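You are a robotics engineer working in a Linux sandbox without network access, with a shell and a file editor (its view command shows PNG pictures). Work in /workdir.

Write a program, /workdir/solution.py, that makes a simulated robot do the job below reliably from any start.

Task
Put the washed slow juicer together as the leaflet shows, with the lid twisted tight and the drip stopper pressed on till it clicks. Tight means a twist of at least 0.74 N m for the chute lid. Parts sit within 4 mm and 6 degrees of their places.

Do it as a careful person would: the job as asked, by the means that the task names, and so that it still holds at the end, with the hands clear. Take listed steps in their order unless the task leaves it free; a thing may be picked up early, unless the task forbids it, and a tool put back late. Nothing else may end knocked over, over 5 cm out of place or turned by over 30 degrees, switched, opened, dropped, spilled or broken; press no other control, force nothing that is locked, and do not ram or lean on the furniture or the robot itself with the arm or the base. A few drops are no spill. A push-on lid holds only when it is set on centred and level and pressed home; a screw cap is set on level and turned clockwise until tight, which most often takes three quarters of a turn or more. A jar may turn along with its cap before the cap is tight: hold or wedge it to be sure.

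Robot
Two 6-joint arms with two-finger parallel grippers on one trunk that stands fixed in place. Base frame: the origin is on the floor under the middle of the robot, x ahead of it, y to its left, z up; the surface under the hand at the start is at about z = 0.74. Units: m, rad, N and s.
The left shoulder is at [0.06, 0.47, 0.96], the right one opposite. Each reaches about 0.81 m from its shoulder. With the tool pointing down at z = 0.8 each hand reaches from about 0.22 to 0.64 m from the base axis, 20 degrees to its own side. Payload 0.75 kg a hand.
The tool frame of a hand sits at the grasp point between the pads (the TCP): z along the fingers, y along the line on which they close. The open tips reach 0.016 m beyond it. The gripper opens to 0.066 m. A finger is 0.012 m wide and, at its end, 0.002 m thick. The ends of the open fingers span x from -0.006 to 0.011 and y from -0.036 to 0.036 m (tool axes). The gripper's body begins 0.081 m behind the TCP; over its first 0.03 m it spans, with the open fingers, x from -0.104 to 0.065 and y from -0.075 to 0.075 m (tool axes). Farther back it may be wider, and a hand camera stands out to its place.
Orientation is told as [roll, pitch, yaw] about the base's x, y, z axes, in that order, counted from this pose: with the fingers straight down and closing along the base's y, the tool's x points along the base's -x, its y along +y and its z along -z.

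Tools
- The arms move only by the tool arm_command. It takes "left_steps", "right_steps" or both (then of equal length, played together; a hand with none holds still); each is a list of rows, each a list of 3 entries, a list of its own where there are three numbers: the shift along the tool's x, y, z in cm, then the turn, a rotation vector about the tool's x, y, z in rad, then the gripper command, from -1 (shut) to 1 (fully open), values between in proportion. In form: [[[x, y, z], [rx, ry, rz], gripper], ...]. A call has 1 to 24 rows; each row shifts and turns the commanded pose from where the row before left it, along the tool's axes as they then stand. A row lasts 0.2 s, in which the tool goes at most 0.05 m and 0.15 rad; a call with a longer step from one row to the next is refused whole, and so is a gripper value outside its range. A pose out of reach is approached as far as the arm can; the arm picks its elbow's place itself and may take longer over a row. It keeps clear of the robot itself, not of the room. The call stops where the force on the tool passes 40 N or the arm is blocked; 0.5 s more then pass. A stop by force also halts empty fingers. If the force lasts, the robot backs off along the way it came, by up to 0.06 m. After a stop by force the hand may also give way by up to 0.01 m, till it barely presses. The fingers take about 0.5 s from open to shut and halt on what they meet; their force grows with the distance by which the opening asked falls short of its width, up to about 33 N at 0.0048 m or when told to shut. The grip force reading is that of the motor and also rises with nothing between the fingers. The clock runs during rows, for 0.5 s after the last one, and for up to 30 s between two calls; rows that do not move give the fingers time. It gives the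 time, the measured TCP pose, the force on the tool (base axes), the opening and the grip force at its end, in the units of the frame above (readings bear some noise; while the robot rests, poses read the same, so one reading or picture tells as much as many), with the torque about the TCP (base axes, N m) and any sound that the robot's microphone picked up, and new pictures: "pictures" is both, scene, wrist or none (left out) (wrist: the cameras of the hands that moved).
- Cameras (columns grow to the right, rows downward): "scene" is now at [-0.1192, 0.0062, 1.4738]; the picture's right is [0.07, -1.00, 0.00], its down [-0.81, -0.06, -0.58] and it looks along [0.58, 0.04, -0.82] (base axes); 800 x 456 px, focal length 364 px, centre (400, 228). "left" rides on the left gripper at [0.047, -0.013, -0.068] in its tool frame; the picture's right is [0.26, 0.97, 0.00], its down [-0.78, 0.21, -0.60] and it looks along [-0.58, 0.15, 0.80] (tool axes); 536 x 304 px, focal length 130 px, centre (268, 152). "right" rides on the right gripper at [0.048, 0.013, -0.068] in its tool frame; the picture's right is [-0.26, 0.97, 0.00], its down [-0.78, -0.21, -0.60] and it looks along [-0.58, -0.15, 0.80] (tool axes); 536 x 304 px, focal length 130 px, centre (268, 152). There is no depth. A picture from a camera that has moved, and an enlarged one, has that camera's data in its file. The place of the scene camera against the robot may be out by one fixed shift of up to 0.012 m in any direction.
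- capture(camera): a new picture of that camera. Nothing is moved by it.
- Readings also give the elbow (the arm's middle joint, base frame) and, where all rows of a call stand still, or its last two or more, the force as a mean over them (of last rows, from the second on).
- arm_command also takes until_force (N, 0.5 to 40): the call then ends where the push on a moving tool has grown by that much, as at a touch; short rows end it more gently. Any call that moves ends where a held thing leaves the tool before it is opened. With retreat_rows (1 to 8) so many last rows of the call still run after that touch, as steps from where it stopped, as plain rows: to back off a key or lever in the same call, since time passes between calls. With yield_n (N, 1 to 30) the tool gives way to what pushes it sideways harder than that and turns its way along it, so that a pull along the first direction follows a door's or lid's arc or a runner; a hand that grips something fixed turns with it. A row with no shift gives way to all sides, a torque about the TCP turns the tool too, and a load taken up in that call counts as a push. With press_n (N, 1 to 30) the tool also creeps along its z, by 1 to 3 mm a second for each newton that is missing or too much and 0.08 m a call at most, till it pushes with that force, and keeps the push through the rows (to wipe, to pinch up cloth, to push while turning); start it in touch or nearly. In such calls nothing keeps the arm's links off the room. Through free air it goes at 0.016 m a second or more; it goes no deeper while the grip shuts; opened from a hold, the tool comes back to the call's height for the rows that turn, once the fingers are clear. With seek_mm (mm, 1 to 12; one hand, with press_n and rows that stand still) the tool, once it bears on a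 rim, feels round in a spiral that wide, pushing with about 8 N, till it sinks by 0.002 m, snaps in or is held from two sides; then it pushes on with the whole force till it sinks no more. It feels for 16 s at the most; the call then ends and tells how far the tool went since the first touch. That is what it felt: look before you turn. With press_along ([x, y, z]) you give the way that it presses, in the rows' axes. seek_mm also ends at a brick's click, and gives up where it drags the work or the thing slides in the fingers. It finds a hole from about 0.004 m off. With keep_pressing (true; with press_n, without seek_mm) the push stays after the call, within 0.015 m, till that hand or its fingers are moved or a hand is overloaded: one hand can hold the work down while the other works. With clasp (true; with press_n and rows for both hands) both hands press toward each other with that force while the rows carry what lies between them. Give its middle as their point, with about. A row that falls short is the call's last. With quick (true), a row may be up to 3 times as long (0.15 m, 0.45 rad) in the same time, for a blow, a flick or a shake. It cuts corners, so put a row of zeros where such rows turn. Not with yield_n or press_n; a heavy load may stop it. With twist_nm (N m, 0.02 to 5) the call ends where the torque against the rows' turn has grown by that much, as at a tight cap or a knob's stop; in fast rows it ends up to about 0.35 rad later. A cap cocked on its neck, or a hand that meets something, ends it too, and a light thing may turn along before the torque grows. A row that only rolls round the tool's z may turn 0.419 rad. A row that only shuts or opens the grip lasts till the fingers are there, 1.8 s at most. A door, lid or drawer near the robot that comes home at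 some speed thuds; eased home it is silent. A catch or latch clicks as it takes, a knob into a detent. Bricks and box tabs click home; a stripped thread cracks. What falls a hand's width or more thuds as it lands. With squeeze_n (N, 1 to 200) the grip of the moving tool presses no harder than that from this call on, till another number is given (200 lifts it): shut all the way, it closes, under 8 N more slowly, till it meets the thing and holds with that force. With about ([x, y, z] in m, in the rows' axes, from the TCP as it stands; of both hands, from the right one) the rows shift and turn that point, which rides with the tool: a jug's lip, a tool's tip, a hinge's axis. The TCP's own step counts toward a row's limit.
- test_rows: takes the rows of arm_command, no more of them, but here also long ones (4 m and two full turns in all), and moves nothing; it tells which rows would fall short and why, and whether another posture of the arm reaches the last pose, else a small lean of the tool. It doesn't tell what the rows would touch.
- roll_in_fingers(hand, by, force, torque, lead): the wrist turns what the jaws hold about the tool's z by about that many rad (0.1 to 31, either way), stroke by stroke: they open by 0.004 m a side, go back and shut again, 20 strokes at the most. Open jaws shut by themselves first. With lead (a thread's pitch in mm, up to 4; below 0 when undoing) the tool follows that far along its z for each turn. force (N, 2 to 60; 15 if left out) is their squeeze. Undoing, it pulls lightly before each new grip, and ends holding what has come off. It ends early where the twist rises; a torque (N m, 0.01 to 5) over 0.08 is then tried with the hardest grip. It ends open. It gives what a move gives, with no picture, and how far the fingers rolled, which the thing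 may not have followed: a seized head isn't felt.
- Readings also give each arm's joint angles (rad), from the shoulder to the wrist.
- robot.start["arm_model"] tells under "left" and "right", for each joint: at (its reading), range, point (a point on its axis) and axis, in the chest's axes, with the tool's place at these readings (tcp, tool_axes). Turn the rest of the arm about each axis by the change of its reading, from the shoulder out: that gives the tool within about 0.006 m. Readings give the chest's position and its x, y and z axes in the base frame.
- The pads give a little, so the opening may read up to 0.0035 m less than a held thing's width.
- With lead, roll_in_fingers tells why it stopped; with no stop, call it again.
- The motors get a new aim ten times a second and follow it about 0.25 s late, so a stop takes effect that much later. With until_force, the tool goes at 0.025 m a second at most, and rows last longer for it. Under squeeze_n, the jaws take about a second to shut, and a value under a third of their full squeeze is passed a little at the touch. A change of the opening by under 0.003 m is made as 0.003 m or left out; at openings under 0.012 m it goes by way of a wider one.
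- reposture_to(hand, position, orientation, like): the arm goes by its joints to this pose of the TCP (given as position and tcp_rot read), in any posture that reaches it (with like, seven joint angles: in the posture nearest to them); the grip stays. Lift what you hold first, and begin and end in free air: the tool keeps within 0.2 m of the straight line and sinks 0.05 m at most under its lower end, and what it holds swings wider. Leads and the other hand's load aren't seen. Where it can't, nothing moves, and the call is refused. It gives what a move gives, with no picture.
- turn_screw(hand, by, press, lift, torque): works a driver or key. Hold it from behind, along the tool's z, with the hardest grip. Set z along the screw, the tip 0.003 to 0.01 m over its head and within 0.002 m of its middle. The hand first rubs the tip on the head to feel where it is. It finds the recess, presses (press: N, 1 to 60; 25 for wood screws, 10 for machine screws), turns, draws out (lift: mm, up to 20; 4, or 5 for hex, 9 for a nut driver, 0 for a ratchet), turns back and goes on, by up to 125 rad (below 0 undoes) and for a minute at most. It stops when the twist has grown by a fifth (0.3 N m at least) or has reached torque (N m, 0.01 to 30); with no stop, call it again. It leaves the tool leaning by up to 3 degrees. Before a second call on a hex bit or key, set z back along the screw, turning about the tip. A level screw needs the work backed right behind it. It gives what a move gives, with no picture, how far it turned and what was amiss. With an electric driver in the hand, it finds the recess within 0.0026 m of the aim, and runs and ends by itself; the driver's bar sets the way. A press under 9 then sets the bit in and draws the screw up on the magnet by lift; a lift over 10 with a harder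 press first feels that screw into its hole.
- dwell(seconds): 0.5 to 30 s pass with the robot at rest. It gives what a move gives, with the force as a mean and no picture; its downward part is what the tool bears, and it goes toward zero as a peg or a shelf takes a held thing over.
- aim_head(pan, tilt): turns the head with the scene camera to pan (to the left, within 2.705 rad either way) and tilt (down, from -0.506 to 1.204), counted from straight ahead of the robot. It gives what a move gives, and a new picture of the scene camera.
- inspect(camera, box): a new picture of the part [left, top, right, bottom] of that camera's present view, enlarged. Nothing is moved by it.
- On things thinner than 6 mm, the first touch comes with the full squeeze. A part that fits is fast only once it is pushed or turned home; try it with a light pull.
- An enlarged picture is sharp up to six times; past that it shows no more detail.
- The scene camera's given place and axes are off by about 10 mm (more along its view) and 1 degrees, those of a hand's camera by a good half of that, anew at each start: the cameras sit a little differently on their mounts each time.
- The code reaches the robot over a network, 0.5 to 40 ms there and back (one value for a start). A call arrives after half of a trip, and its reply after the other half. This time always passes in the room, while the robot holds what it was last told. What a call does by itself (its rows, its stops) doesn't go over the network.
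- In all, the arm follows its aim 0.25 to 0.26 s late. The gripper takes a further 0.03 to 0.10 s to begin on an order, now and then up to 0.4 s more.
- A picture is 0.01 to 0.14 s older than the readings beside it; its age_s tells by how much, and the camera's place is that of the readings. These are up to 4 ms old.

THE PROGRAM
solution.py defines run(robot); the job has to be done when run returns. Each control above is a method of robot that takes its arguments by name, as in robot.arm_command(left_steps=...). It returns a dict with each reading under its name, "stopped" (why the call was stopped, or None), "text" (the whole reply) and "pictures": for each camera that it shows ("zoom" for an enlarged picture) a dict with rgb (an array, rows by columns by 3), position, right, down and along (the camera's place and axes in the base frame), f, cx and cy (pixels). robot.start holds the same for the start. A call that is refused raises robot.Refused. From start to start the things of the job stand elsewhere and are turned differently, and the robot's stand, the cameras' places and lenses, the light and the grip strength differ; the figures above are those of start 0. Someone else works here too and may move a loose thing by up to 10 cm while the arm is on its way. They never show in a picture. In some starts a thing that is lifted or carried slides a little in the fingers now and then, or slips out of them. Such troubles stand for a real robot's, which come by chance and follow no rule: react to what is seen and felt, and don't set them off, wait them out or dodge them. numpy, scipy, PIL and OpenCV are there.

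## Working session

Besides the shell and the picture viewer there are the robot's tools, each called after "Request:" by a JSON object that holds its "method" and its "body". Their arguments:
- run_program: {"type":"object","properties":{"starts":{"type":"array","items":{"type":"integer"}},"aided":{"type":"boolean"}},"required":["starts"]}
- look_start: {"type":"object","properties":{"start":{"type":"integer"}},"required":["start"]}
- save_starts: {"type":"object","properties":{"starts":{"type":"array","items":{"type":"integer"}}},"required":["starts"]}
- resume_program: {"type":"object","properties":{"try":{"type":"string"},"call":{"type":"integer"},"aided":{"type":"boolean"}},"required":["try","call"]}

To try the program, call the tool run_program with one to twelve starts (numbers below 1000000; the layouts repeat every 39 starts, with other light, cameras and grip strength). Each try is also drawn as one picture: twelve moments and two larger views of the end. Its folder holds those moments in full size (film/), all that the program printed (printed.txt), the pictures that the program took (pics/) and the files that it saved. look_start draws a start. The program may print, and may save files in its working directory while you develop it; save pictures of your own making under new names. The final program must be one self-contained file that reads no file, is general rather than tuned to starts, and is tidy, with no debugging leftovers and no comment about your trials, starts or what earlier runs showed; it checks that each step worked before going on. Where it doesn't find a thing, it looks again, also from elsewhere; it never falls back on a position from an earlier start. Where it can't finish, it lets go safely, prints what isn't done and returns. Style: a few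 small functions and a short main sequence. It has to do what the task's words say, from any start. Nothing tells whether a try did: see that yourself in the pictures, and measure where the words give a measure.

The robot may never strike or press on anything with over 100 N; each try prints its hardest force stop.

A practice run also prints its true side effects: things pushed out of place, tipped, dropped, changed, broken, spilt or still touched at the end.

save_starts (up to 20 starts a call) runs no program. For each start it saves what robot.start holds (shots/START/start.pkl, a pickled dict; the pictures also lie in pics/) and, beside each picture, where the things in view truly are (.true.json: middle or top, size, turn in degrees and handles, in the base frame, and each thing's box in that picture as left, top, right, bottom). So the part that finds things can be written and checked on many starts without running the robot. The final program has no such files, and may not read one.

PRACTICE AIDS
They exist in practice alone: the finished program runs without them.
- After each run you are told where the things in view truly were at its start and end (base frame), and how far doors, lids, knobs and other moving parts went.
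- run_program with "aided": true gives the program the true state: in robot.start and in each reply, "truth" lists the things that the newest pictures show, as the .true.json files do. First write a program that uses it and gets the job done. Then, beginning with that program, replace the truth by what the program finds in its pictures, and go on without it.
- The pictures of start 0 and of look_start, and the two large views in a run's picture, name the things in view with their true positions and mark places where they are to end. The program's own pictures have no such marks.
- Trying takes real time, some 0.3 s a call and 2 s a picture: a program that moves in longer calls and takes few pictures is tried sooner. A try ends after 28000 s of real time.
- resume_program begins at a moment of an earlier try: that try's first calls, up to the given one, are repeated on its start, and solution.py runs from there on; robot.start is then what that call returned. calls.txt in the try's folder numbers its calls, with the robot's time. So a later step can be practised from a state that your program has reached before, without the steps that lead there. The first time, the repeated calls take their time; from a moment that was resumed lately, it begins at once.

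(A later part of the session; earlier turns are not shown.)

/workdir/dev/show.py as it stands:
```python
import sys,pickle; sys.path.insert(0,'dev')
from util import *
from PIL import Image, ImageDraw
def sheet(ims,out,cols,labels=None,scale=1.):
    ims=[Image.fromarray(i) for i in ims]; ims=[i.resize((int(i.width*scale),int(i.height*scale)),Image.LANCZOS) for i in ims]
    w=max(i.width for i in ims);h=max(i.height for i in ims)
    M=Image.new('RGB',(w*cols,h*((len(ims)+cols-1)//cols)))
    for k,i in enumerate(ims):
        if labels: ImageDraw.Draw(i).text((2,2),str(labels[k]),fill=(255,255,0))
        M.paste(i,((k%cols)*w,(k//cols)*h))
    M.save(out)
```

```bash
cd /workdir; cat src/c_vision.py src/d_parts.py
```

```text
# ---------------------------------------------------------------- fitting shapes to pictures

BINS = 12


class View:
    """A picture, the frame of its camera, and for each pixel and direction the nearest edge."""

    def __init__(self, picture, camera, blockers=()):
        self.rgb, self.f = picture["rgb"], picture["f"]
        self.centre = np.array([picture["cx"], picture["cy"]]) - 0.5
        self.size = np.array(self.rgb.shape[1::-1])
        self.camera, self.blockers = camera, list(blockers)
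        self.find_edges()

    def find_edges(self):
        image = cv2.GaussianBlur(self.rgb.astype(np.float32), (0, 0), 0.9)
        gx, gy = (cv2.Scharr(image, -1, k, 1 - k, scale=1 / 32) for k in (1, 0))
        xx, yy, xy = (gx * gx).sum(2), (gy * gy).sum(2), (gx * gy).sum(2)
        strength = np.sqrt(np.hypot(xx - yy, 2 * xy) / 3)
        angle = np.arctan2(2 * xy, xx - yy) / 2
        v, u = np.indices(strength.shape, np.float32)
        c, s = np.cos(angle), np.sin(angle)
        ahead, behind = (cv2.remap(strength, u + k * c, v + k * s, cv2.INTER_LINEAR) for k in (1, -1))
        aside = np.minimum(*(cv2.remap(strength, u + k * c, v + k * s, cv2.INTER_LINEAR) for k in (3, -3)))
        gain = 11 / np.sqrt(image.mean(2) + 12)
        crisp = gain * (strength - aside) / max(1.0, 1.8 * np.percentile((gain * strength)[::3, ::3], 40))
        edge = (strength >= ahead) & (strength > behind) & (crisp > 1)
        edge[:2], edge[-2:], edge[:, :2], edge[:, -2:] = False, False, False, False
        offset = (ahead - behind) / (2 * (2 * strength - ahead - behind) + 1e-6)
        self.nearest = np.zeros((BINS,) + edge.shape, np.int32)
        found, count = [np.array([[-1e4, -1e4, 0]], np.float32)], 1
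        for k in range(BINS):
            mine = edge & (np.abs(wrap(2 * (angle - k * np.pi / BINS))) < 2 * 16 * DEG)
            if mine.any():
                labels = cv2.distanceTransformWithLabels(
                    (~mine).astype(np.uint8), cv2.DIST_L2, 5, labelType=cv2.DIST_LABEL_PIXEL)[1]
                self.nearest[k] = labels + count - 1
                found.append(np.c_[u[mine] + offset[mine] * c[mine], v[mine] + offset[mine] * s[mine],
                                   np.clip(crisp[mine] / 2.5, 0, 1)])
                count += mine.sum()
        self.found = np.concatenate(found).astype(np.float32)

    def project(self, points):
        x = apply(inv(self.camera.T), points)
        return self.f * x[..., :2] / np.maximum(x[..., 2:], 1e-3) + self.centre

    def inside(self, uv, margin=3):
        return ((uv > margin) & (uv < self.size - 1 - margin)).all(-1)

    def misses(self, uv, normal):
        """For model points: the way to the nearest like edge along the normal, its distance and strength."""
        k = np.rint(np.arctan2(normal[..., 1], normal[..., 0]) * BINS / np.pi).astype(int) % BINS
        pixel = np.clip(np.rint(uv), 0, self.size - 1).astype(int)
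        hit = self.found[self.nearest[k, pixel[..., 1], pixel[..., 0]]]
        du, dv = hit[..., 0] - uv[..., 0], hit[..., 1] - uv[..., 1]
        across = du * normal[..., 0] + dv * normal[..., 1]
        along = np.maximum(np.abs(dv * normal[..., 0] - du * normal[..., 1]) - 1.5, 0)
        return across, np.hypot(across, along), hit[..., 2]

    def outline(self, body, others=(), step=5.0):
        """The visible edge points of a body in the world, with their tangents."""
        T, eye = body.T, self.camera.p
        spacing = step * max(np.linalg.norm(eye - T[:3, 3]), 0.08) / self.f
        pieces = [piece.edges(apply(inv(T), eye), spacing) for piece in body.shape]
        points, tangents = (np.concatenate([np.zeros((0, 3))] + [p for piece in pieces for p in piece[k]])
                            for k in (0, 1))
        points, tangents = apply(T, points), tangents @ T[:3, :3].T
        keep = self.inside(self.project(points)) & ((points - eye) @ self.camera.T[:3, 2] > 0.02)
        points, tangents = points[keep], tangents[keep]
        for other in dict.fromkeys([body, *others, *self.blockers]):
            back = inv(other.T)
            for piece in other.shape:
                keep = ~piece.hides(apply(back, eye), apply(back, points))
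                points, tangents = points[keep], tangents[keep]
        return points, tangents

    def normals(self, points, tangents):
        t = unit(self.project(points + 1e-4 * tangents) - self.project(points))
        return np.stack([t[..., 1], -t[..., 0]], -1)


class Contour:
    """The edge points of some bodies in one view, and how they move with the free frames."""

    def __init__(self, view, bodies, free):
        uv, normal, motion, self.owner = [], [], [], []
        camera = view.camera.T
        for body in bodies:
            points, tangents = view.outline(body, bodies)
            x = apply(inv(camera), points)
            lens = np.zeros((len(x), 2, 3))
            lens[:, 0, 0] = lens[:, 1, 1] = 1
            lens[:, :, 2] = -x[:, :2] / x[:, 2:]
            lens = lens @ camera[:3, :3].T * (view.f / x[:, 2])[:, None, None]
            columns = []
            for frame in free:
                sign = (frame in body.chain()) - (frame in view.camera.chain())
                axes = sign * frame.T[:3, :3]
                swing = np.cross(axes.T[None], (points - frame.p)[:, None]).transpose(0, 2, 1)
                columns += [lens @ axes, lens @ swing]
            uv.append(view.project(points)), normal.append(view.normals(points, tangents))
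            motion.append(np.concatenate(columns, 2))
            self.owner += [body] * len(points)
        self.view, self.uv, self.normal, self.motion = view, *map(np.concatenate, (uv, normal, motion))

    def misses(self, changes, every=1):
        motion = self.motion[::every]
        moved = (changes @ motion.reshape(-1, motion.shape[2]).T).reshape(len(changes), -1, 2)
        return self.view.misses(self.uv[::every] + moved, self.normal[::every])


def agreement(distance, strength, scale):
    return strength / (1 + (distance / scale) ** 2) ** 2


def descend(contours, changes, prior, offset, scales):
    """Robust Gauss-Newton steps from many starting points at once. Returns them with their scores."""
    rows = np.concatenate([np.einsum("ni,nik->nk", c.normal, c.motion) for c in contours])
    for scale in scales:
        across, distance, strength = (np.concatenate(v, 1) for v in zip(*(c.misses(changes) for c in contours)))
        weight = agreement(distance, strength, scale)
        weighted = rows.T[None] * (weight / scale ** 2)[:, None]
        information = weighted @ rows + prior
        pull = (weighted @ across[..., None])[..., 0] - (changes + offset) @ prior
        changes = changes + np.linalg.solve(information, pull[..., None])[..., 0]
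    score = weight.sum(1) - 1.5 * (((changes + offset) @ prior) * (changes + offset)).sum(1)
    return changes, score


def fit(sights, free, search=True):
    """Move the free frames (frame: spreads in mm and degrees, along its axes) until the bodies match the
    pictures. sights lists (view, bodies). Returns the share of each body's edges that was found."""
    spread = np.concatenate([np.r_[np.array(s[:3]) * MM, np.array(s[3:]) * DEG] for s in free.values()]) + 1e-7
    prior = np.diag(spread ** -2.0)
    before = {frame: frame.local for frame in free}
    for scales in ([8, 6, 4, 4, 3, 2, 2, 1.5], [3, 2, 2, 1.5, 1.5], [1.5, 1.2, 1.2])[0 if search else 1:]:
        contours = [c for c in (Contour(view, bodies, free) for view, bodies in sights) if len(c.uv)]
        count = sum(len(c.uv) for c in contours)
        if count < 12:
            return collections.defaultdict(float)
        offset = np.concatenate([untwist(inv(before[frame]) @ frame.local) for frame in free])
        changes = np.zeros((1, len(spread)))
        if scales[0] > 3:
            tries = RANDOM.normal(size=(4000, len(spread))) * spread * RANDOM.uniform(0.3, 1.3, (4000, 1))
            score = sum(agreement(*c.misses(tries, 1 + count // 250)[1:], 8).sum(1) for c in contours)
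            changes = np.r_[changes, tries[np.argsort(-score)[:40]]]
        changes, score = descend(contours, changes, prior, offset, scales)
        best = changes[np.argmax(score)]
        for frame, change in zip(free, best.reshape(-1, 6)):
            frame.local = frame.local @ twist(change)
    shares = collections.defaultdict(list)
    for c in contours:
        _, distance, _ = c.misses(best[None])
        for body, near in zip(c.owner, distance[0] < 1.3):
            shares[body].append(near)
    return collections.defaultdict(float, {b: sum(v) / max(len(v), 20) for b, v in shares.items()})
# ---------------------------------------------------------------- the juicer and the robot, in mm

JUICE, PULP = np.array([-70, -87.2]), np.array([70, -87.2])  # seats of the cups on the base
PEG = spoke(-129, (95, 0, 0))[:2]  # takes the stopper, on the drum's juice spout

SHAPES = {
    "base": [
        Lathe([(72, 12, 0), (72.2, 50, 0), (63.6, 121.5), (63.1, 127.3), (56.9, 127.3), (54.7, 120.3),
               (6.5, 120.3), (6.5, 155, 0), (4.1, 158), (0, 158)]),
        Block(mirrored([(x, y, z) for z in (2.5, 9.7) for x, y in
                        ((93, -123), (104, -119), (107.3, -107), (107.3, -49.6), (70.5, 54.5), (40, 77))]), 2.5),
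        Block(mirrored([(x, y, z) for y in (64.2, 77.3) for x, z in ((6.8, 30), (6.8, 172), (2.9, 182))])),
        *(Lathe([(34, 12.2), (34, 18.2), (31.4, 18.2), (32.5, 12.2)], at) for at in (JUICE, PULP))],
    "drum": [
        Lathe([(8.4, 0, 0), (54.1, 0), (60.1, 78.3), (56.7, 78.3), (50.6, 4.2), (8.4, 4.2)], clear=True),
        Block(spoke(-129, box((56, 109), (-8.7, 8.7), (10.2, 18.5))), 2.5),
        Block(spoke(-51, box((56, 109), (-12.3, 12.3), (10.2, 20))), 2.5),
        Lathe([(5.6, 21), (5.6, 31, 0), (4.7, 32.7), (0, 32.7)], PEG),
        Block(box((-12, 12), (58, 76), (12, 58)), shown=False, clear=True)],
    "pot": [Lathe([(0, 0), (29, 0), (29, 83.6), (26, 83.6), (26, 4, 0), (0, 4)])],
    "beaker": [Lathe([(0, 0), (29, 0), (29, 84.5), (26, 84.5), (26, 3.8), (0, 3.8)], clear=True)],
    "sieve": [Lathe([(0, 0), (21, 0), (23.4, 3, 0), (23.4, 14, 0), (28.9, 14), (28.9, 26), (25.9, 26), (25.9, 17),
                     (20.9, 17), (20.8, 3.7), (0, 3.7)])],
    "seal": [Lathe([(7.6, 1.5), (9.5, 0, 0), (15, 0), (15, 8.8), (14.1, 10), (7.6, 10), (7.6, 1.5, 0)])],
    "stopper": [Lathe([(0, 0), (11, 0), (10.9, 16), (9.5, 18, 0), (0, 18)])],
    "cage": [Lathe([(50, 54), (54, 54), (54, 66), (50, 66), (50, 54, 0)]),
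             Lathe([(45.3, 0), (49, 0), (49, 6), (45.3, 6), (45.3, 0, 0)]),
             Lathe([(47.2, 6, 0), (52, 54, 0)], clear=True, shown=False)],
    "basket": [Lathe([(19.8, 0), (43, 0), (44.2, 9.3), (47.9, 55.6), (48.8, 67.4), (45.4, 67.4), (44.6, 55.6),
                      (41, 9.3), (40.3, 3.5), (19.8, 3.5), (19.8, 0, 0)])],
    "auger": [Lathe([(0, 52), (29.7, 52), (8.9, 52), (8.9, 73.8), (6.9, 76), (0, 76)]),
              Lathe([(0, 0), (30, 0), (36, 10), (28, 49), (0, 49)], clear=True, shown=False)],
    "lid": [Lathe([(22.2, 12, 0), (61.5, 12, 0), (61.5, 0, 0), (64.8, 0), (64.8, 14.8), (25.4, 16), (25.5, 75),
                   (22.2, 75), (22.2, 12, 0)])],
    "hopper": [Lathe([(17.1, 0), (20, 0, 0), (21, 14, 0), (28, 14, 0), (52, 34), (52, 46), (48.8, 46), (48.8, 35.5),
                      (28, 16, 0), (17.1, 15), (17.1, 0, 0)])],
    "pusher": [Lathe([(0, 0), (14.8, 0), (14.8, 50, 0), (24, 50), (24, 54), (12.9, 54), (14.9, 87.8), (12, 92),
                      (0, 92)])],
}

FINGER_TIP = [(x, y, 16) for x in (-1, 8.9) for y in (0, 1.7)] + [(x, y, -30) for x in (-17.5, 18) for y in (4.5, 22)]
FINGER_ROOT = [(x, y, z) for x, z, ys in ((-17, -29, (5, 21)), (17.5, -29, (5, 21)), (32, -45, (7, 29)),
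                                          (33, -56, (7, 32)), (27, -82, (7, 34)), (-27, -82, (7, 34)),
                                          (-28, -60, (7, 32))) for y in ys]


def finger_shape(side):
    return [Block(np.array(FINGER_TIP) * [1, side, 1]), Block(np.array(FINGER_ROOT) * [1, side, 1], shown=False)]


def hand_shape(side):
    """Rail, wrist and the housing on the back of the hand, then the small camera."""
    return [Block(box(*spans), shown=False) for spans in (
        ((-32, 32), (-75, 75), (-110, -81)), ((-27, 27), (-27, 27), (-220, -110)),
        ((-110, -27), (-23, 23), (-145, -95)), ((38, 65), (-27 * side, -2 * side), (-88, -64)))]
```

```bash
cd /workdir; cat dev/util.py dev/lib.py dev/an3.py
```

```text
import numpy as np, pickle
from scipy.spatial.transform import Rotation as Rot
np.set_printoptions(precision=4,suppress=True,linewidth=170)
D=np.diag([-1.,1,-1])
def Rof(rpy): return Rot.from_euler('xyz',rpy).as_matrix()@D
def rv2R(v): return Rot.from_rotvec(v).as_matrix()
def R2rv(R): return Rot.from_matrix(R).as_rotvec()
def tool(az,tilt,roll=0): return rv2R([0,0,az])@rv2R([0,-tilt,0])@D@rv2R([0,0,roll])
def rows(p0,R0,p1,R1,g,step=0.04,turn=0.12):
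    p1=np.array(p1,float)
    rv=R2rv(R0.T@R1)
    n=max(1,int(np.ceil(max(np.linalg.norm(p1-p0)/step,np.linalg.norm(rv)/turn))))
    out=[];R=R0
    for i in range(n):
        out.append([list(R.T@(p1-p0)/n*100),list(rv/n),g]);R=R@rv2R(rv/n)
    return out
def pose(r,h): return np.array(r[h+'_position']),Rof(r[h+'_tcp_rot'])
def px(P,p):
    d=np.array(p)-P['position']; z=d@P['along']
    return np.stack([P['cx']+P['f']*(d@P['right'])/z, P['cy']+P['f']*(d@P['down'])/z],-1)
def zoom(robot,cam,P,p,k=6):
    u,v=px(P,p); H,W=P['rgb'].shape[:2]; w,h=W/2/k,H/2/k
    u=np.clip(u,w,W-w);v=np.clip(v,h,H-h)
    return robot.inspect(camera=cam,box=[float(u-w),float(v-h),float(u+w),float(v+h)])
SIDE={'left':1,'right':-1}
def Rz(a): c,s=np.cos(a),np.sin(a); return np.array([[c,-s,0],[s,c,0],[0,0,1.]])
def Ry(a): c,s=np.cos(a),np.sin(a); return np.array([[c,0,s],[0,1.,0],[-s,0,c]])
UP=np.hypot(.05955,.3); UA=np.arctan2(.05955,.3); FORE=.3; HAND=.1998
def canon(h,q):
    q=np.array(q); s=-SIDE[h]
    return np.array([s*q[0],q[1],q[3],s*q[4],q[5],s*q[6]])
def fk(h,a,full=False):
    S=np.array([.06,.47*SIDE[h],.96]); R1=Rz(a[0]); R2=R1@Ry(a[1]); E=S+R2@[.05955,0,.3]
    R3=R2@Ry(a[2]); W=E+R3[:,2]*FORE; R4=R3@Rz(a[3]); R5=R4@Ry(a[4]); R6=R5@Rz(a[5]); p=W+R6[:,2]*HAND
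    if full:
        ax=np.array([R1[:,2],R2[:,1],R3[:,1],R4[:,2],R5[:,1],R6[:,2]]); pt=np.array([S,S,E,W,W,W])
        return p,R6,np.vstack([np.cross(ax,p-pt).T,ax.T])
    return p,R6
def ik(h,p,R,near=None):
    S=np.array([.06,.47*SIDE[h],.96]); w=p-HAND*R[:,2]-S; r=np.hypot(w[0],w[1]); d=np.linalg.norm(w)
    c=(d*d-UP*UP-FORE*FORE)/(2*UP*FORE)
    if abs(c)>1: return None
    b=np.arccos(c); a0=np.arctan2(w[1],w[0]); a1=np.arctan2(r,w[2])-np.arctan2(FORE*np.sin(b),UP+FORE*np.cos(b))-UA; a2=b+UA
    M=(Rz(a0)@Ry(a1+a2)).T@R
    a4=np.arccos(np.clip(M[2,2],-1,1)); a3=np.arctan2(M[1,2],M[0,2]); a5=np.arctan2(M[2,1],-M[2,0])
    A=np.array([a0,a1,a2,a3,a4,a5]); B=A.copy(); B[4]*=-1; B[[3,5]]=(B[[3,5]]+2*np.pi)%(2*np.pi)-np.pi
    if near is not None and np.abs(B-near).sum()<np.abs(A-near).sum(): return B
    return A
class Rec:
    def __init__(s,robot):
        s.robot=robot; s.r=robot.start; s.C={h:pose(s.r,h) for h in SIDE}; s.log=[]; s.g={h:1 for h in SIDE}
        s.truth={t['name']:t for t in s.r.get('truth',[])}
    def note(s,r):
        for t in r.get('truth',[]): s.truth[t['name']]=t
        if 'left_position' in r: s.r=r
        return r
    def go(s,h,p,R,g=None,step=.04,**k):
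        if g is not None: s.g[h]=g
        rs=rows(*s.C[h],p,R,s.g[h],step); s.C[h]=(np.array(p,float),R)
        for i in range(0,len(rs),24): s.note(s.robot.arm_command(**{h+'_steps':rs[i:i+24]},**k))
        if s.r['stopped']: print('STOP',h,p,s.r['stopped'])
    def shot(s,cam,p=None,k=1,tag=''):
        if k==1: P=s.note(s.robot.capture(camera=cam))['pictures'][cam]
        else:
            if cam=='scene': P0=s.scene
            else:
                q,R=pose(s.r,cam); y=-SIDE[cam]; P0=dict(position=q+R@[.047,.013*y,-.068],right=R@[-.26*y,.97,0],down=R@[-.78,-.21*y,-.6],along=R@[-.58,-.15*y,.8],f=130.,cx=268,cy=152,rgb=np.zeros((304,536)))
            P=s.note(zoom(s.robot,cam,P0,p,k))['pictures']['zoom']
        s.log.append(dict(P,cam=cam,tag=tag,r={a:b for a,b in s.r.items() if a not in('pictures','text','truth')},truth=dict(s.truth)))
        return P
    def head(s,pan,tilt): s.scene=s.note(s.robot.aim_head(pan=pan,tilt=tilt))['pictures']['scene']
    def save(s): pickle.dump(s.log,open('log.pkl','wb'))
import sys,pickle,glob,os,time; sys.path.insert(0,'/workdir/dev')
from show import sheet
import util
for _f in sorted(glob.glob('/workdir/src/*.py')): exec(compile(open(_f).read(),_f,'exec'))
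np.set_printoptions(precision=2,suppress=True,linewidth=170)
def camT(P):
    R=np.c_[P['right'],P['down'],P['along']]; u,_,v=np.linalg.svd(R); return pose(P['position'],u@v)
def overlay(view,bodies,k=1,crop=True,pad=25,step=5):
    im=cv2.resize(view.rgb,None,fx=k,fy=k,interpolation=cv2.INTER_CUBIC); U=[]
    for b in bodies:
        p,t=view.outline(b,bodies,step)
        if not len(p): continue
        uv=view.project(p); d=view.misses(uv,view.normals(p,t))[1]; U.append(uv)
        for (u,v),e in zip(uv,d): cv2.circle(im,(int(((u+.5)*k-.5)*16),int(((v+.5)*k-.5)*16)),10,(0,255,0) if e<1.3 else (255,0,255),-1,cv2.LINE_AA,4)
    if crop and U:
        U=np.concatenate(U)*k; a=np.maximum(U.min(0)-pad,0).astype(int); b=(U.max(0)+pad).astype(int); im=im[a[1]:b[1],a[0]:b[0]]
    return np.ascontiguousarray(im)
def fitsize(im,w,h=None):
    s=min(w/im.shape[1],(h or w)/im.shape[0]); return cv2.resize(im,None,fx=s,fy=s,interpolation=cv2.INTER_AREA if s<1 else cv2.INTER_CUBIC)
from cal3 import *
OFF=dict(drum=(-.002,.0112,0),base=(0,.023,0))
def world(truth):
    W={}
    for k,t in truth.items():
        n=k.split()[-1]
        if n in SHAPES and k!='lid': W[n]=Frame(pose(np.r_[t['centre'][:2],.74],rot_z(t['yaw']*DEG))@pose(OFF.get(n,(0,0,0))),shape=SHAPES[n])
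    return W
if __name__=='__main__':
  out=[]
  for st in (0,9,13):
    L=pickle.load(open(f'/workdir/runs/006_start{st}/log.pkl','rb'))
    for h in ('left','right'):
        hand=Frame(); fs=[Frame(parent=hand,shape=finger_shape(s)) for s in (1,-1)]
        def setup(l):
            hand.local=toolT(l['r'],h)
            for f,s in zip(fs,(1,-1)): f.local=pose([0,s*l['r'][h+'_grip_width']/2,0])
        l=[l for l in L if l['tag']=='finger' and l['cam']==h and l['f']>140][0]; setup(l); m=Frame(camT(l)); m.attach(hand)
        fit([(View(l,m),fs)],{m:(5,5,5,.5,.5,.5)})
        for i,l in enumerate(L):
            if l['cam']==h and l['f']<140:
                setup(l); T0=hand.local; W=world(l['truth']); v=View(l,m,fs)
                B=[b for b in W.values() if np.linalg.norm(b.p-m.p)<.45 and v.inside(v.project(b.p+[0,0,.03]))]
                if len(B)<2: continue
                sh=fit([(v,B)],{hand:(10,10,10,3,3,3)}); q=util.canon(h,l['r'][h+'_joint angles']); qr=util.ik(h,T0[:3,3],T0[:3,:3],q); qt=util.ik(h,hand.p,hand.local[:3,:3],q)
                g=np.sort(list(sh.values()))[::-1]
                if len(g)>1 and g[1]>.6 and qt is not None:
                    out.append((st,h,qr,T0,hand.local))
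                    if st==0: print(st,h[0],i,'q',qr,'dq deg',wrap(qt-qr)/DEG,'dp',(hand.p-T0[:3,3])*1e3)
  pickle.dump(out,open('err.pkl','wb'))
```

View /workdir/start0/pics/000_scene.png

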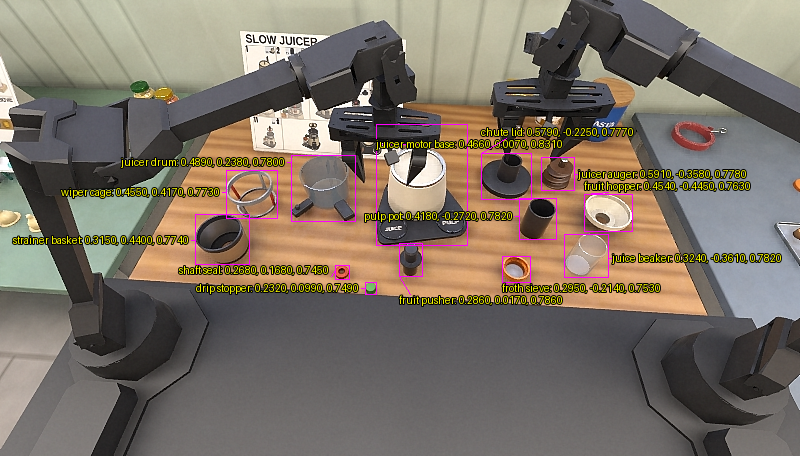

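```bash
cd /workdir; cat start0/pics/000_scene.json; echo; python3 -c "
import json
for t in json.load(open('shots/0/'+[f for f in __import__('os').listdir('shots/0') if f.endswith('.true.json')][0])): print(t)
" 2>/dev/null || ls shots/0 pics | head -30; cat dev/show.py dev/mont.py dev/cal3.py; ls runs/006_start0 runs/006_start0/pics | head -30
```

```text
{"position": [-0.1192, 0.0062, 1.4738], "right": [0.0699, -0.9976, 0.0], "down": [-0.8147, -0.0571, -0.5771], "along": [0.5756, 0.0403, -0.8167], "f": 363.8, "cx": 400.0, "cy": 228.0, "age_s": 0.051}
pics:

shots/0:
pics
start.pkl
import sys,pickle; sys.path.insert(0,'dev')
from util import *
from PIL import Image, ImageDraw
def sheet(ims,out,cols,labels=None,scale=1.):
    ims=[Image.fromarray(i) for i in ims]; ims=[i.resize((int(i.width*scale),int(i.height*scale)),Image.LANCZOS) for i in ims]
    w=max(i.width for i in ims);h=max(i.height for i in ims)
    M=Image.new('RGB',(w*cols,h*((len(ims)+cols-1)//cols)))
    for k,i in enumerate(ims):
        if labels: ImageDraw.Draw(i).text((2,2),str(labels[k]),fill=(255,255,0))
        M.paste(i,((k%cols)*w,(k//cols)*h))
    M.save(out)
import sys
from PIL import Image, ImageDraw
def mont(files,out,cols=3,crop=None,scale=1.0,label=True):
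    ims=[Image.open(f).convert('RGB') for f in files]
    if crop: ims=[i.crop(crop) for i in ims]
    ims=[i.resize((int(i.width*scale),int(i.height*scale)),Image.LANCZOS) for i in ims]
    w=max(i.width for i in ims);h=max(i.height for i in ims)
    M=Image.new('RGB',(w*cols,h*((len(ims)+cols-1)//cols)))
    for k,i in enumerate(ims):
        if label: ImageDraw.Draw(i).text((2,2),'/'.join(files[k].split('/')[-3:]).replace('pics/','')[-32:],fill=(255,255,0))
        M.paste(i,((k%cols)*w,(k//cols)*h))
    M.save(out)
if __name__=='__main__':
    a=sys.argv[1:]; out=a.pop(0); cols=int(a.pop(0)); scale=float(a.pop(0)); crop=None
    if ',' in a[0]: crop=tuple(map(int,a.pop(0).split(',')))
    mont(a,out,cols,crop,scale)
from lib import *
from scipy.spatial import cKDTree
def calibrate(groups,setshape,d,scales,sig=3.,searches=(0,2,4)):
    keys=list(d); x=np.array([d[k] for k in keys],float); x0=x.copy()
    for it,scale in enumerate(scales):
        H=np.eye(len(x))/sig**2; g=-(x-x0)/sig**2; shares=[]
        for sights,free,init in groups:
            setshape(dict(zip(keys,x)))
            for f in free: f.local=init[f]
            sh=fit(sights,free); shares.append(np.mean(list(sh.values())) if sh else 0)
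            JD=[];JP=[];A=[];W=[]
            for v,bodies in sights:
              for b in bodies:
                setshape(dict(zip(keys,x)))
                old=v.blockers; v.blockers=old+bodies
                c=Contour(v,[b],free); pts,_=v.outline(b,[b]); v.blockers=old
                if not len(pts): continue
                a,dist,st=(q[0] for q in c.misses(np.zeros((1,6*len(free)))))
                eye=apply(inv(b.T),v.camera.p); sp=5*max(np.linalg.norm(eye),.08)/v.f; loc=apply(inv(b.T),pts); Jd=[]
                for k in range(len(x)):
                    y=x.copy(); y[k]+=.05; setshape(dict(zip(keys,y)))
                    E=[pc.edges(eye,sp) for pc in b.shape]; P,Tn=[np.concatenate([p for e in E for p in e[m]]) for m in (0,1)]; j=cKDTree(P).query(loc)[1]
                    dv=P[j]-loc; dv-=Tn[j]*(dv*Tn[j]).sum(1,keepdims=True); ok=np.linalg.norm(dv,axis=1)<1.5e-4
                    Jd.append(np.where(ok,((v.project(apply(b.T,loc+dv))-c.uv)*c.normal).sum(1)/.05,0))
                JD.append(np.array(Jd).T); JP.append(np.einsum('ni,nik->nk',c.normal,c.motion)); A.append(a); W.append(agreement(dist,st,scale)/scale**2*.5)
            Jd,Jp,a,w=map(np.concatenate,(JD,JP,A,W))
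            sp6=np.concatenate([np.r_[np.array(s[:3])*MM,np.array(s[3:])*DEG] for s in free.values()])+1e-7
            off=np.concatenate([untwist(inv(init[f])@f.local) for f in free])
            A=(Jp.T*w)@Jp+np.diag(sp6**-2.); B=(Jd.T*w)@Jp; K=B@np.linalg.inv(A)
            H+=(Jd.T*w)@Jd-K@B.T; g+=(Jd.T*w)@a-K@((Jp.T*w)@a-off/sp6**2)
        x=x+np.linalg.solve(H,g)
    sd=np.sqrt(np.diag(np.linalg.inv(H)))
    print(' '.join('%s=%.1f(%.1f)'%z for z in zip(keys,x,sd)),'| shares',np.array(shares))
    d=dict(zip(keys,x)); setshape(d); return d
def toolT(r,h): return pose(r[h+'_position'],util.Rof(r[h+'_tcp_rot']))
runs/006_start0:
calls.txt
film
film.png
log.pkl
pics
printed.txt
solution.py

runs/006_start0/pics:
000_left.json
000_left.png
000_right.json
000_right.png
000_scene.json
000_scene.png
004_scene.json
004_scene.png
005_scene.json
005_scene.png
006_zoom.json
006_zoom.png
007_zoom.json
007_zoom.png
008_zoom.json
008_zoom.png
009_zoom.json
009_zoom.png
010_zoom.json
010_zoom.png
```

```bash
cd /workdir; ls runs/003_start0/pics runs/004_start0/pics | grep png | tr '\n' ' '; cat runs/003_start0/solution.py | head -40; ls shots/0/pics; python3 -c "
import json
for t in json.load(open('shots/0/pics/000_scene.true.json')): print(t)
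"
```

```text
000_left.png 000_right.png 000_scene.png 004_scene.png 005_zoom.png 006_zoom.png 007_zoom.png 008_zoom.png 009_zoom.png 010_scene.png 011_zoom.png 012_zoom.png 013_zoom.png 014_zoom.png 015_zoom.png 016_zoom.png 017_zoom.png 018_zoom.png 019_zoom.png 020_zoom.png 021_zoom.png 022_zoom.png 023_zoom.png 000_left.png 000_right.png 000_scene.png 055_scene.png 057_zoom.png 059_zoom.png 062_zoom.png 064_zoom.png 065_right.png 066_zoom.png import numpy as np
from scipy.spatial.transform import Rotation as Rot
from PIL import Image
D=np.diag([-1.,1,-1])
def Rof(rpy): return Rot.from_euler('xyz',rpy).as_matrix()@D
def rows(p0,R0,p1,R1,g,step=0.04,turn=0.12):
    rv=Rot.from_matrix(R0.T@R1).as_rotvec()
    n=max(1,int(np.ceil(max(np.linalg.norm(p1-p0)/step,np.linalg.norm(rv)/turn))))
    out=[];R=R0
    for i in range(n):
        out.append([list(R.T@(p1-p0)/n*100),list(rv/n),g]);R=R@Rot.from_rotvec(rv/n).as_matrix()
    return out
def run(robot):
    s=robot.start
    for h,t in (('left',[0.25,0.55,1.1]),('right',[0.25,-0.55,1.1])):
        r=robot.arm_command(**{h+'_steps':rows(np.array(s[h+'_position']),Rof(s[h+'_tcp_rot']),np.array(t),Rof([0,0,0]),1)})
        print(r['text']); print(list(r.keys()))
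    r=robot.aim_head(pan=0.2,tilt=0.6)
    print(r['text'])
    P=r['pictures']['scene']
    def px(p):
        d=np.array(p)-P['position']; z=d@P['along']
        return P['cx']+P['f']*(d@P['right'])/z, P['cy']+P['f']*(d@P['down'])/z
    r=robot.inspect(camera='scene',box=[300,160,530,340]); print(r['text'])
    for b in ([320,180,420,255],[400,180,500,255],[320,235,420,310],[400,235,500,310]):
        r=robot.inspect(camera='scene',box=b)
    r=robot.aim_head(pan=0.0,tilt=0.9)
    P=r['pictures']['scene']
    for t in s['truth']['things'] if isinstance(s['truth'],dict) else s['truth']:
        u,v=px(t['centre']); w=max(25,max(t['size'])*300)
        r=robot.inspect(camera='scene',box=[int(u-w),int(v-w),int(u+w),int(v+w)])
        print(t['name'],r['pictures']['zoom']['rgb'].shape,{k:v for k,v in r['pictures']['zoom'].items() if k!='rgb'})
000_left.json
000_left.png
000_left.true.json
000_right.json
000_right.png
000_right.true.json
000_scene.json
000_scene.png
000_scene.true.json
time_s
things
```

```bash
cd /workdir; python3 dev/mont.py view/a.png 2 1.0 runs/003_start0/pics/00[6-9]_zoom.png; python3 dev/mont.py view/b.png 4 0.62 runs/003_start0/pics/01[1-9]_zoom.png runs/003_start0/pics/02[0-3]_zoom.png; python3 -c "
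import json
for t in json.load(open('shots/0/pics/000_scene.true.json'))['things']: print(t)
"
```

```text
{'name': 'juicer motor base', 'centre': [0.466, 0.007, 0.831], 'size': [0.22, 0.205, 0.182], 'yaw': -78.0, 'tilt': 0, 'foot_top_z': [0.74, 0.922], 'box': [376, 124, 467, 245]}
{'name': 'juice beaker', 'centre': [0.324, -0.361, 0.782], 'size': [0.058, 0.058, 0.085], 'yaw': -112.0, 'tilt': 0, 'foot_top_z': [0.74, 0.825], 'box': [564, 234, 608, 277]}
{'name': 'pulp pot', 'centre': [0.418, -0.272, 0.782], 'size': [0.058, 0.058, 0.085], 'yaw': -81.0, 'tilt': 0, 'foot_top_z': [0.74, 0.825], 'box': [519, 198, 556, 239]}
{'name': 'froth sieve', 'centre': [0.295, -0.214, 0.753], 'size': [0.058, 0.058, 0.026], 'yaw': 96.0, 'tilt': 0, 'foot_top_z': [0.74, 0.766], 'box': [502, 256, 530, 282]}
{'name': 'juicer drum', 'centre': [0.489, 0.238, 0.78], 'size': [0.16, 0.174, 0.08], 'yaw': -90.0, 'tilt': 0, 'foot_top_z': [0.74, 0.82], 'box': [291, 155, 355, 221]}
{'name': 'shaft seal', 'centre': [0.268, 0.168, 0.745], 'size': [0.03, 0.03, 0.01], 'yaw': -39.0, 'tilt': 0, 'foot_top_z': [0.74, 0.75], 'box': [335, 265, 349, 279]}
{'name': 'wiper cage', 'centre': [0.455, 0.417, 0.773], 'size': [0.108, 0.108, 0.066], 'yaw': -9.0, 'tilt': 0, 'foot_top_z': [0.74, 0.806], 'box': [226, 170, 277, 218]}
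{'name': 'strainer basket', 'centre': [0.315, 0.44, 0.774], 'size': [0.098, 0.098, 0.068], 'yaw': -11.0, 'tilt': 0, 'foot_top_z': [0.74, 0.808], 'box': [195, 214, 249, 264]}
{'name': 'juicer auger', 'centre': [0.591, -0.358, 0.778], 'size': [0.074, 0.074, 0.076], 'yaw': 65.0, 'tilt': 0, 'foot_top_z': [0.74, 0.816], 'box': [541, 157, 574, 190]}
{'name': 'fruit hopper', 'centre': [0.454, -0.445, 0.763], 'size': [0.104, 0.104, 0.046], 'yaw': -109.0, 'tilt': 0, 'foot_top_z': [0.74, 0.786], 'box': [584, 194, 632, 231]}
{'name': 'fruit pusher', 'centre': [0.286, 0.017, 0.786], 'size': [0.048, 0.048, 0.092], 'yaw': 72.0, 'tilt': 0, 'foot_top_z': [0.74, 0.832], 'box': [399, 243, 422, 276]}
{'name': 'drip stopper', 'centre': [0.232, 0.099, 0.749], 'size': [0.022, 0.022, 0.018], 'yaw': -14.0, 'tilt': 0, 'foot_top_z': [0.74, 0.758], 'box': [365, 282, 376, 294]}
{'name': 'chute lid', 'centre': [0.579, -0.225, 0.777], 'size': [0.13, 0.13, 0.075], 'yaw': -93.0, 'tilt': 0, 'foot_top_z': [0.74, 0.815], 'box': [481, 153, 531, 199]}
```

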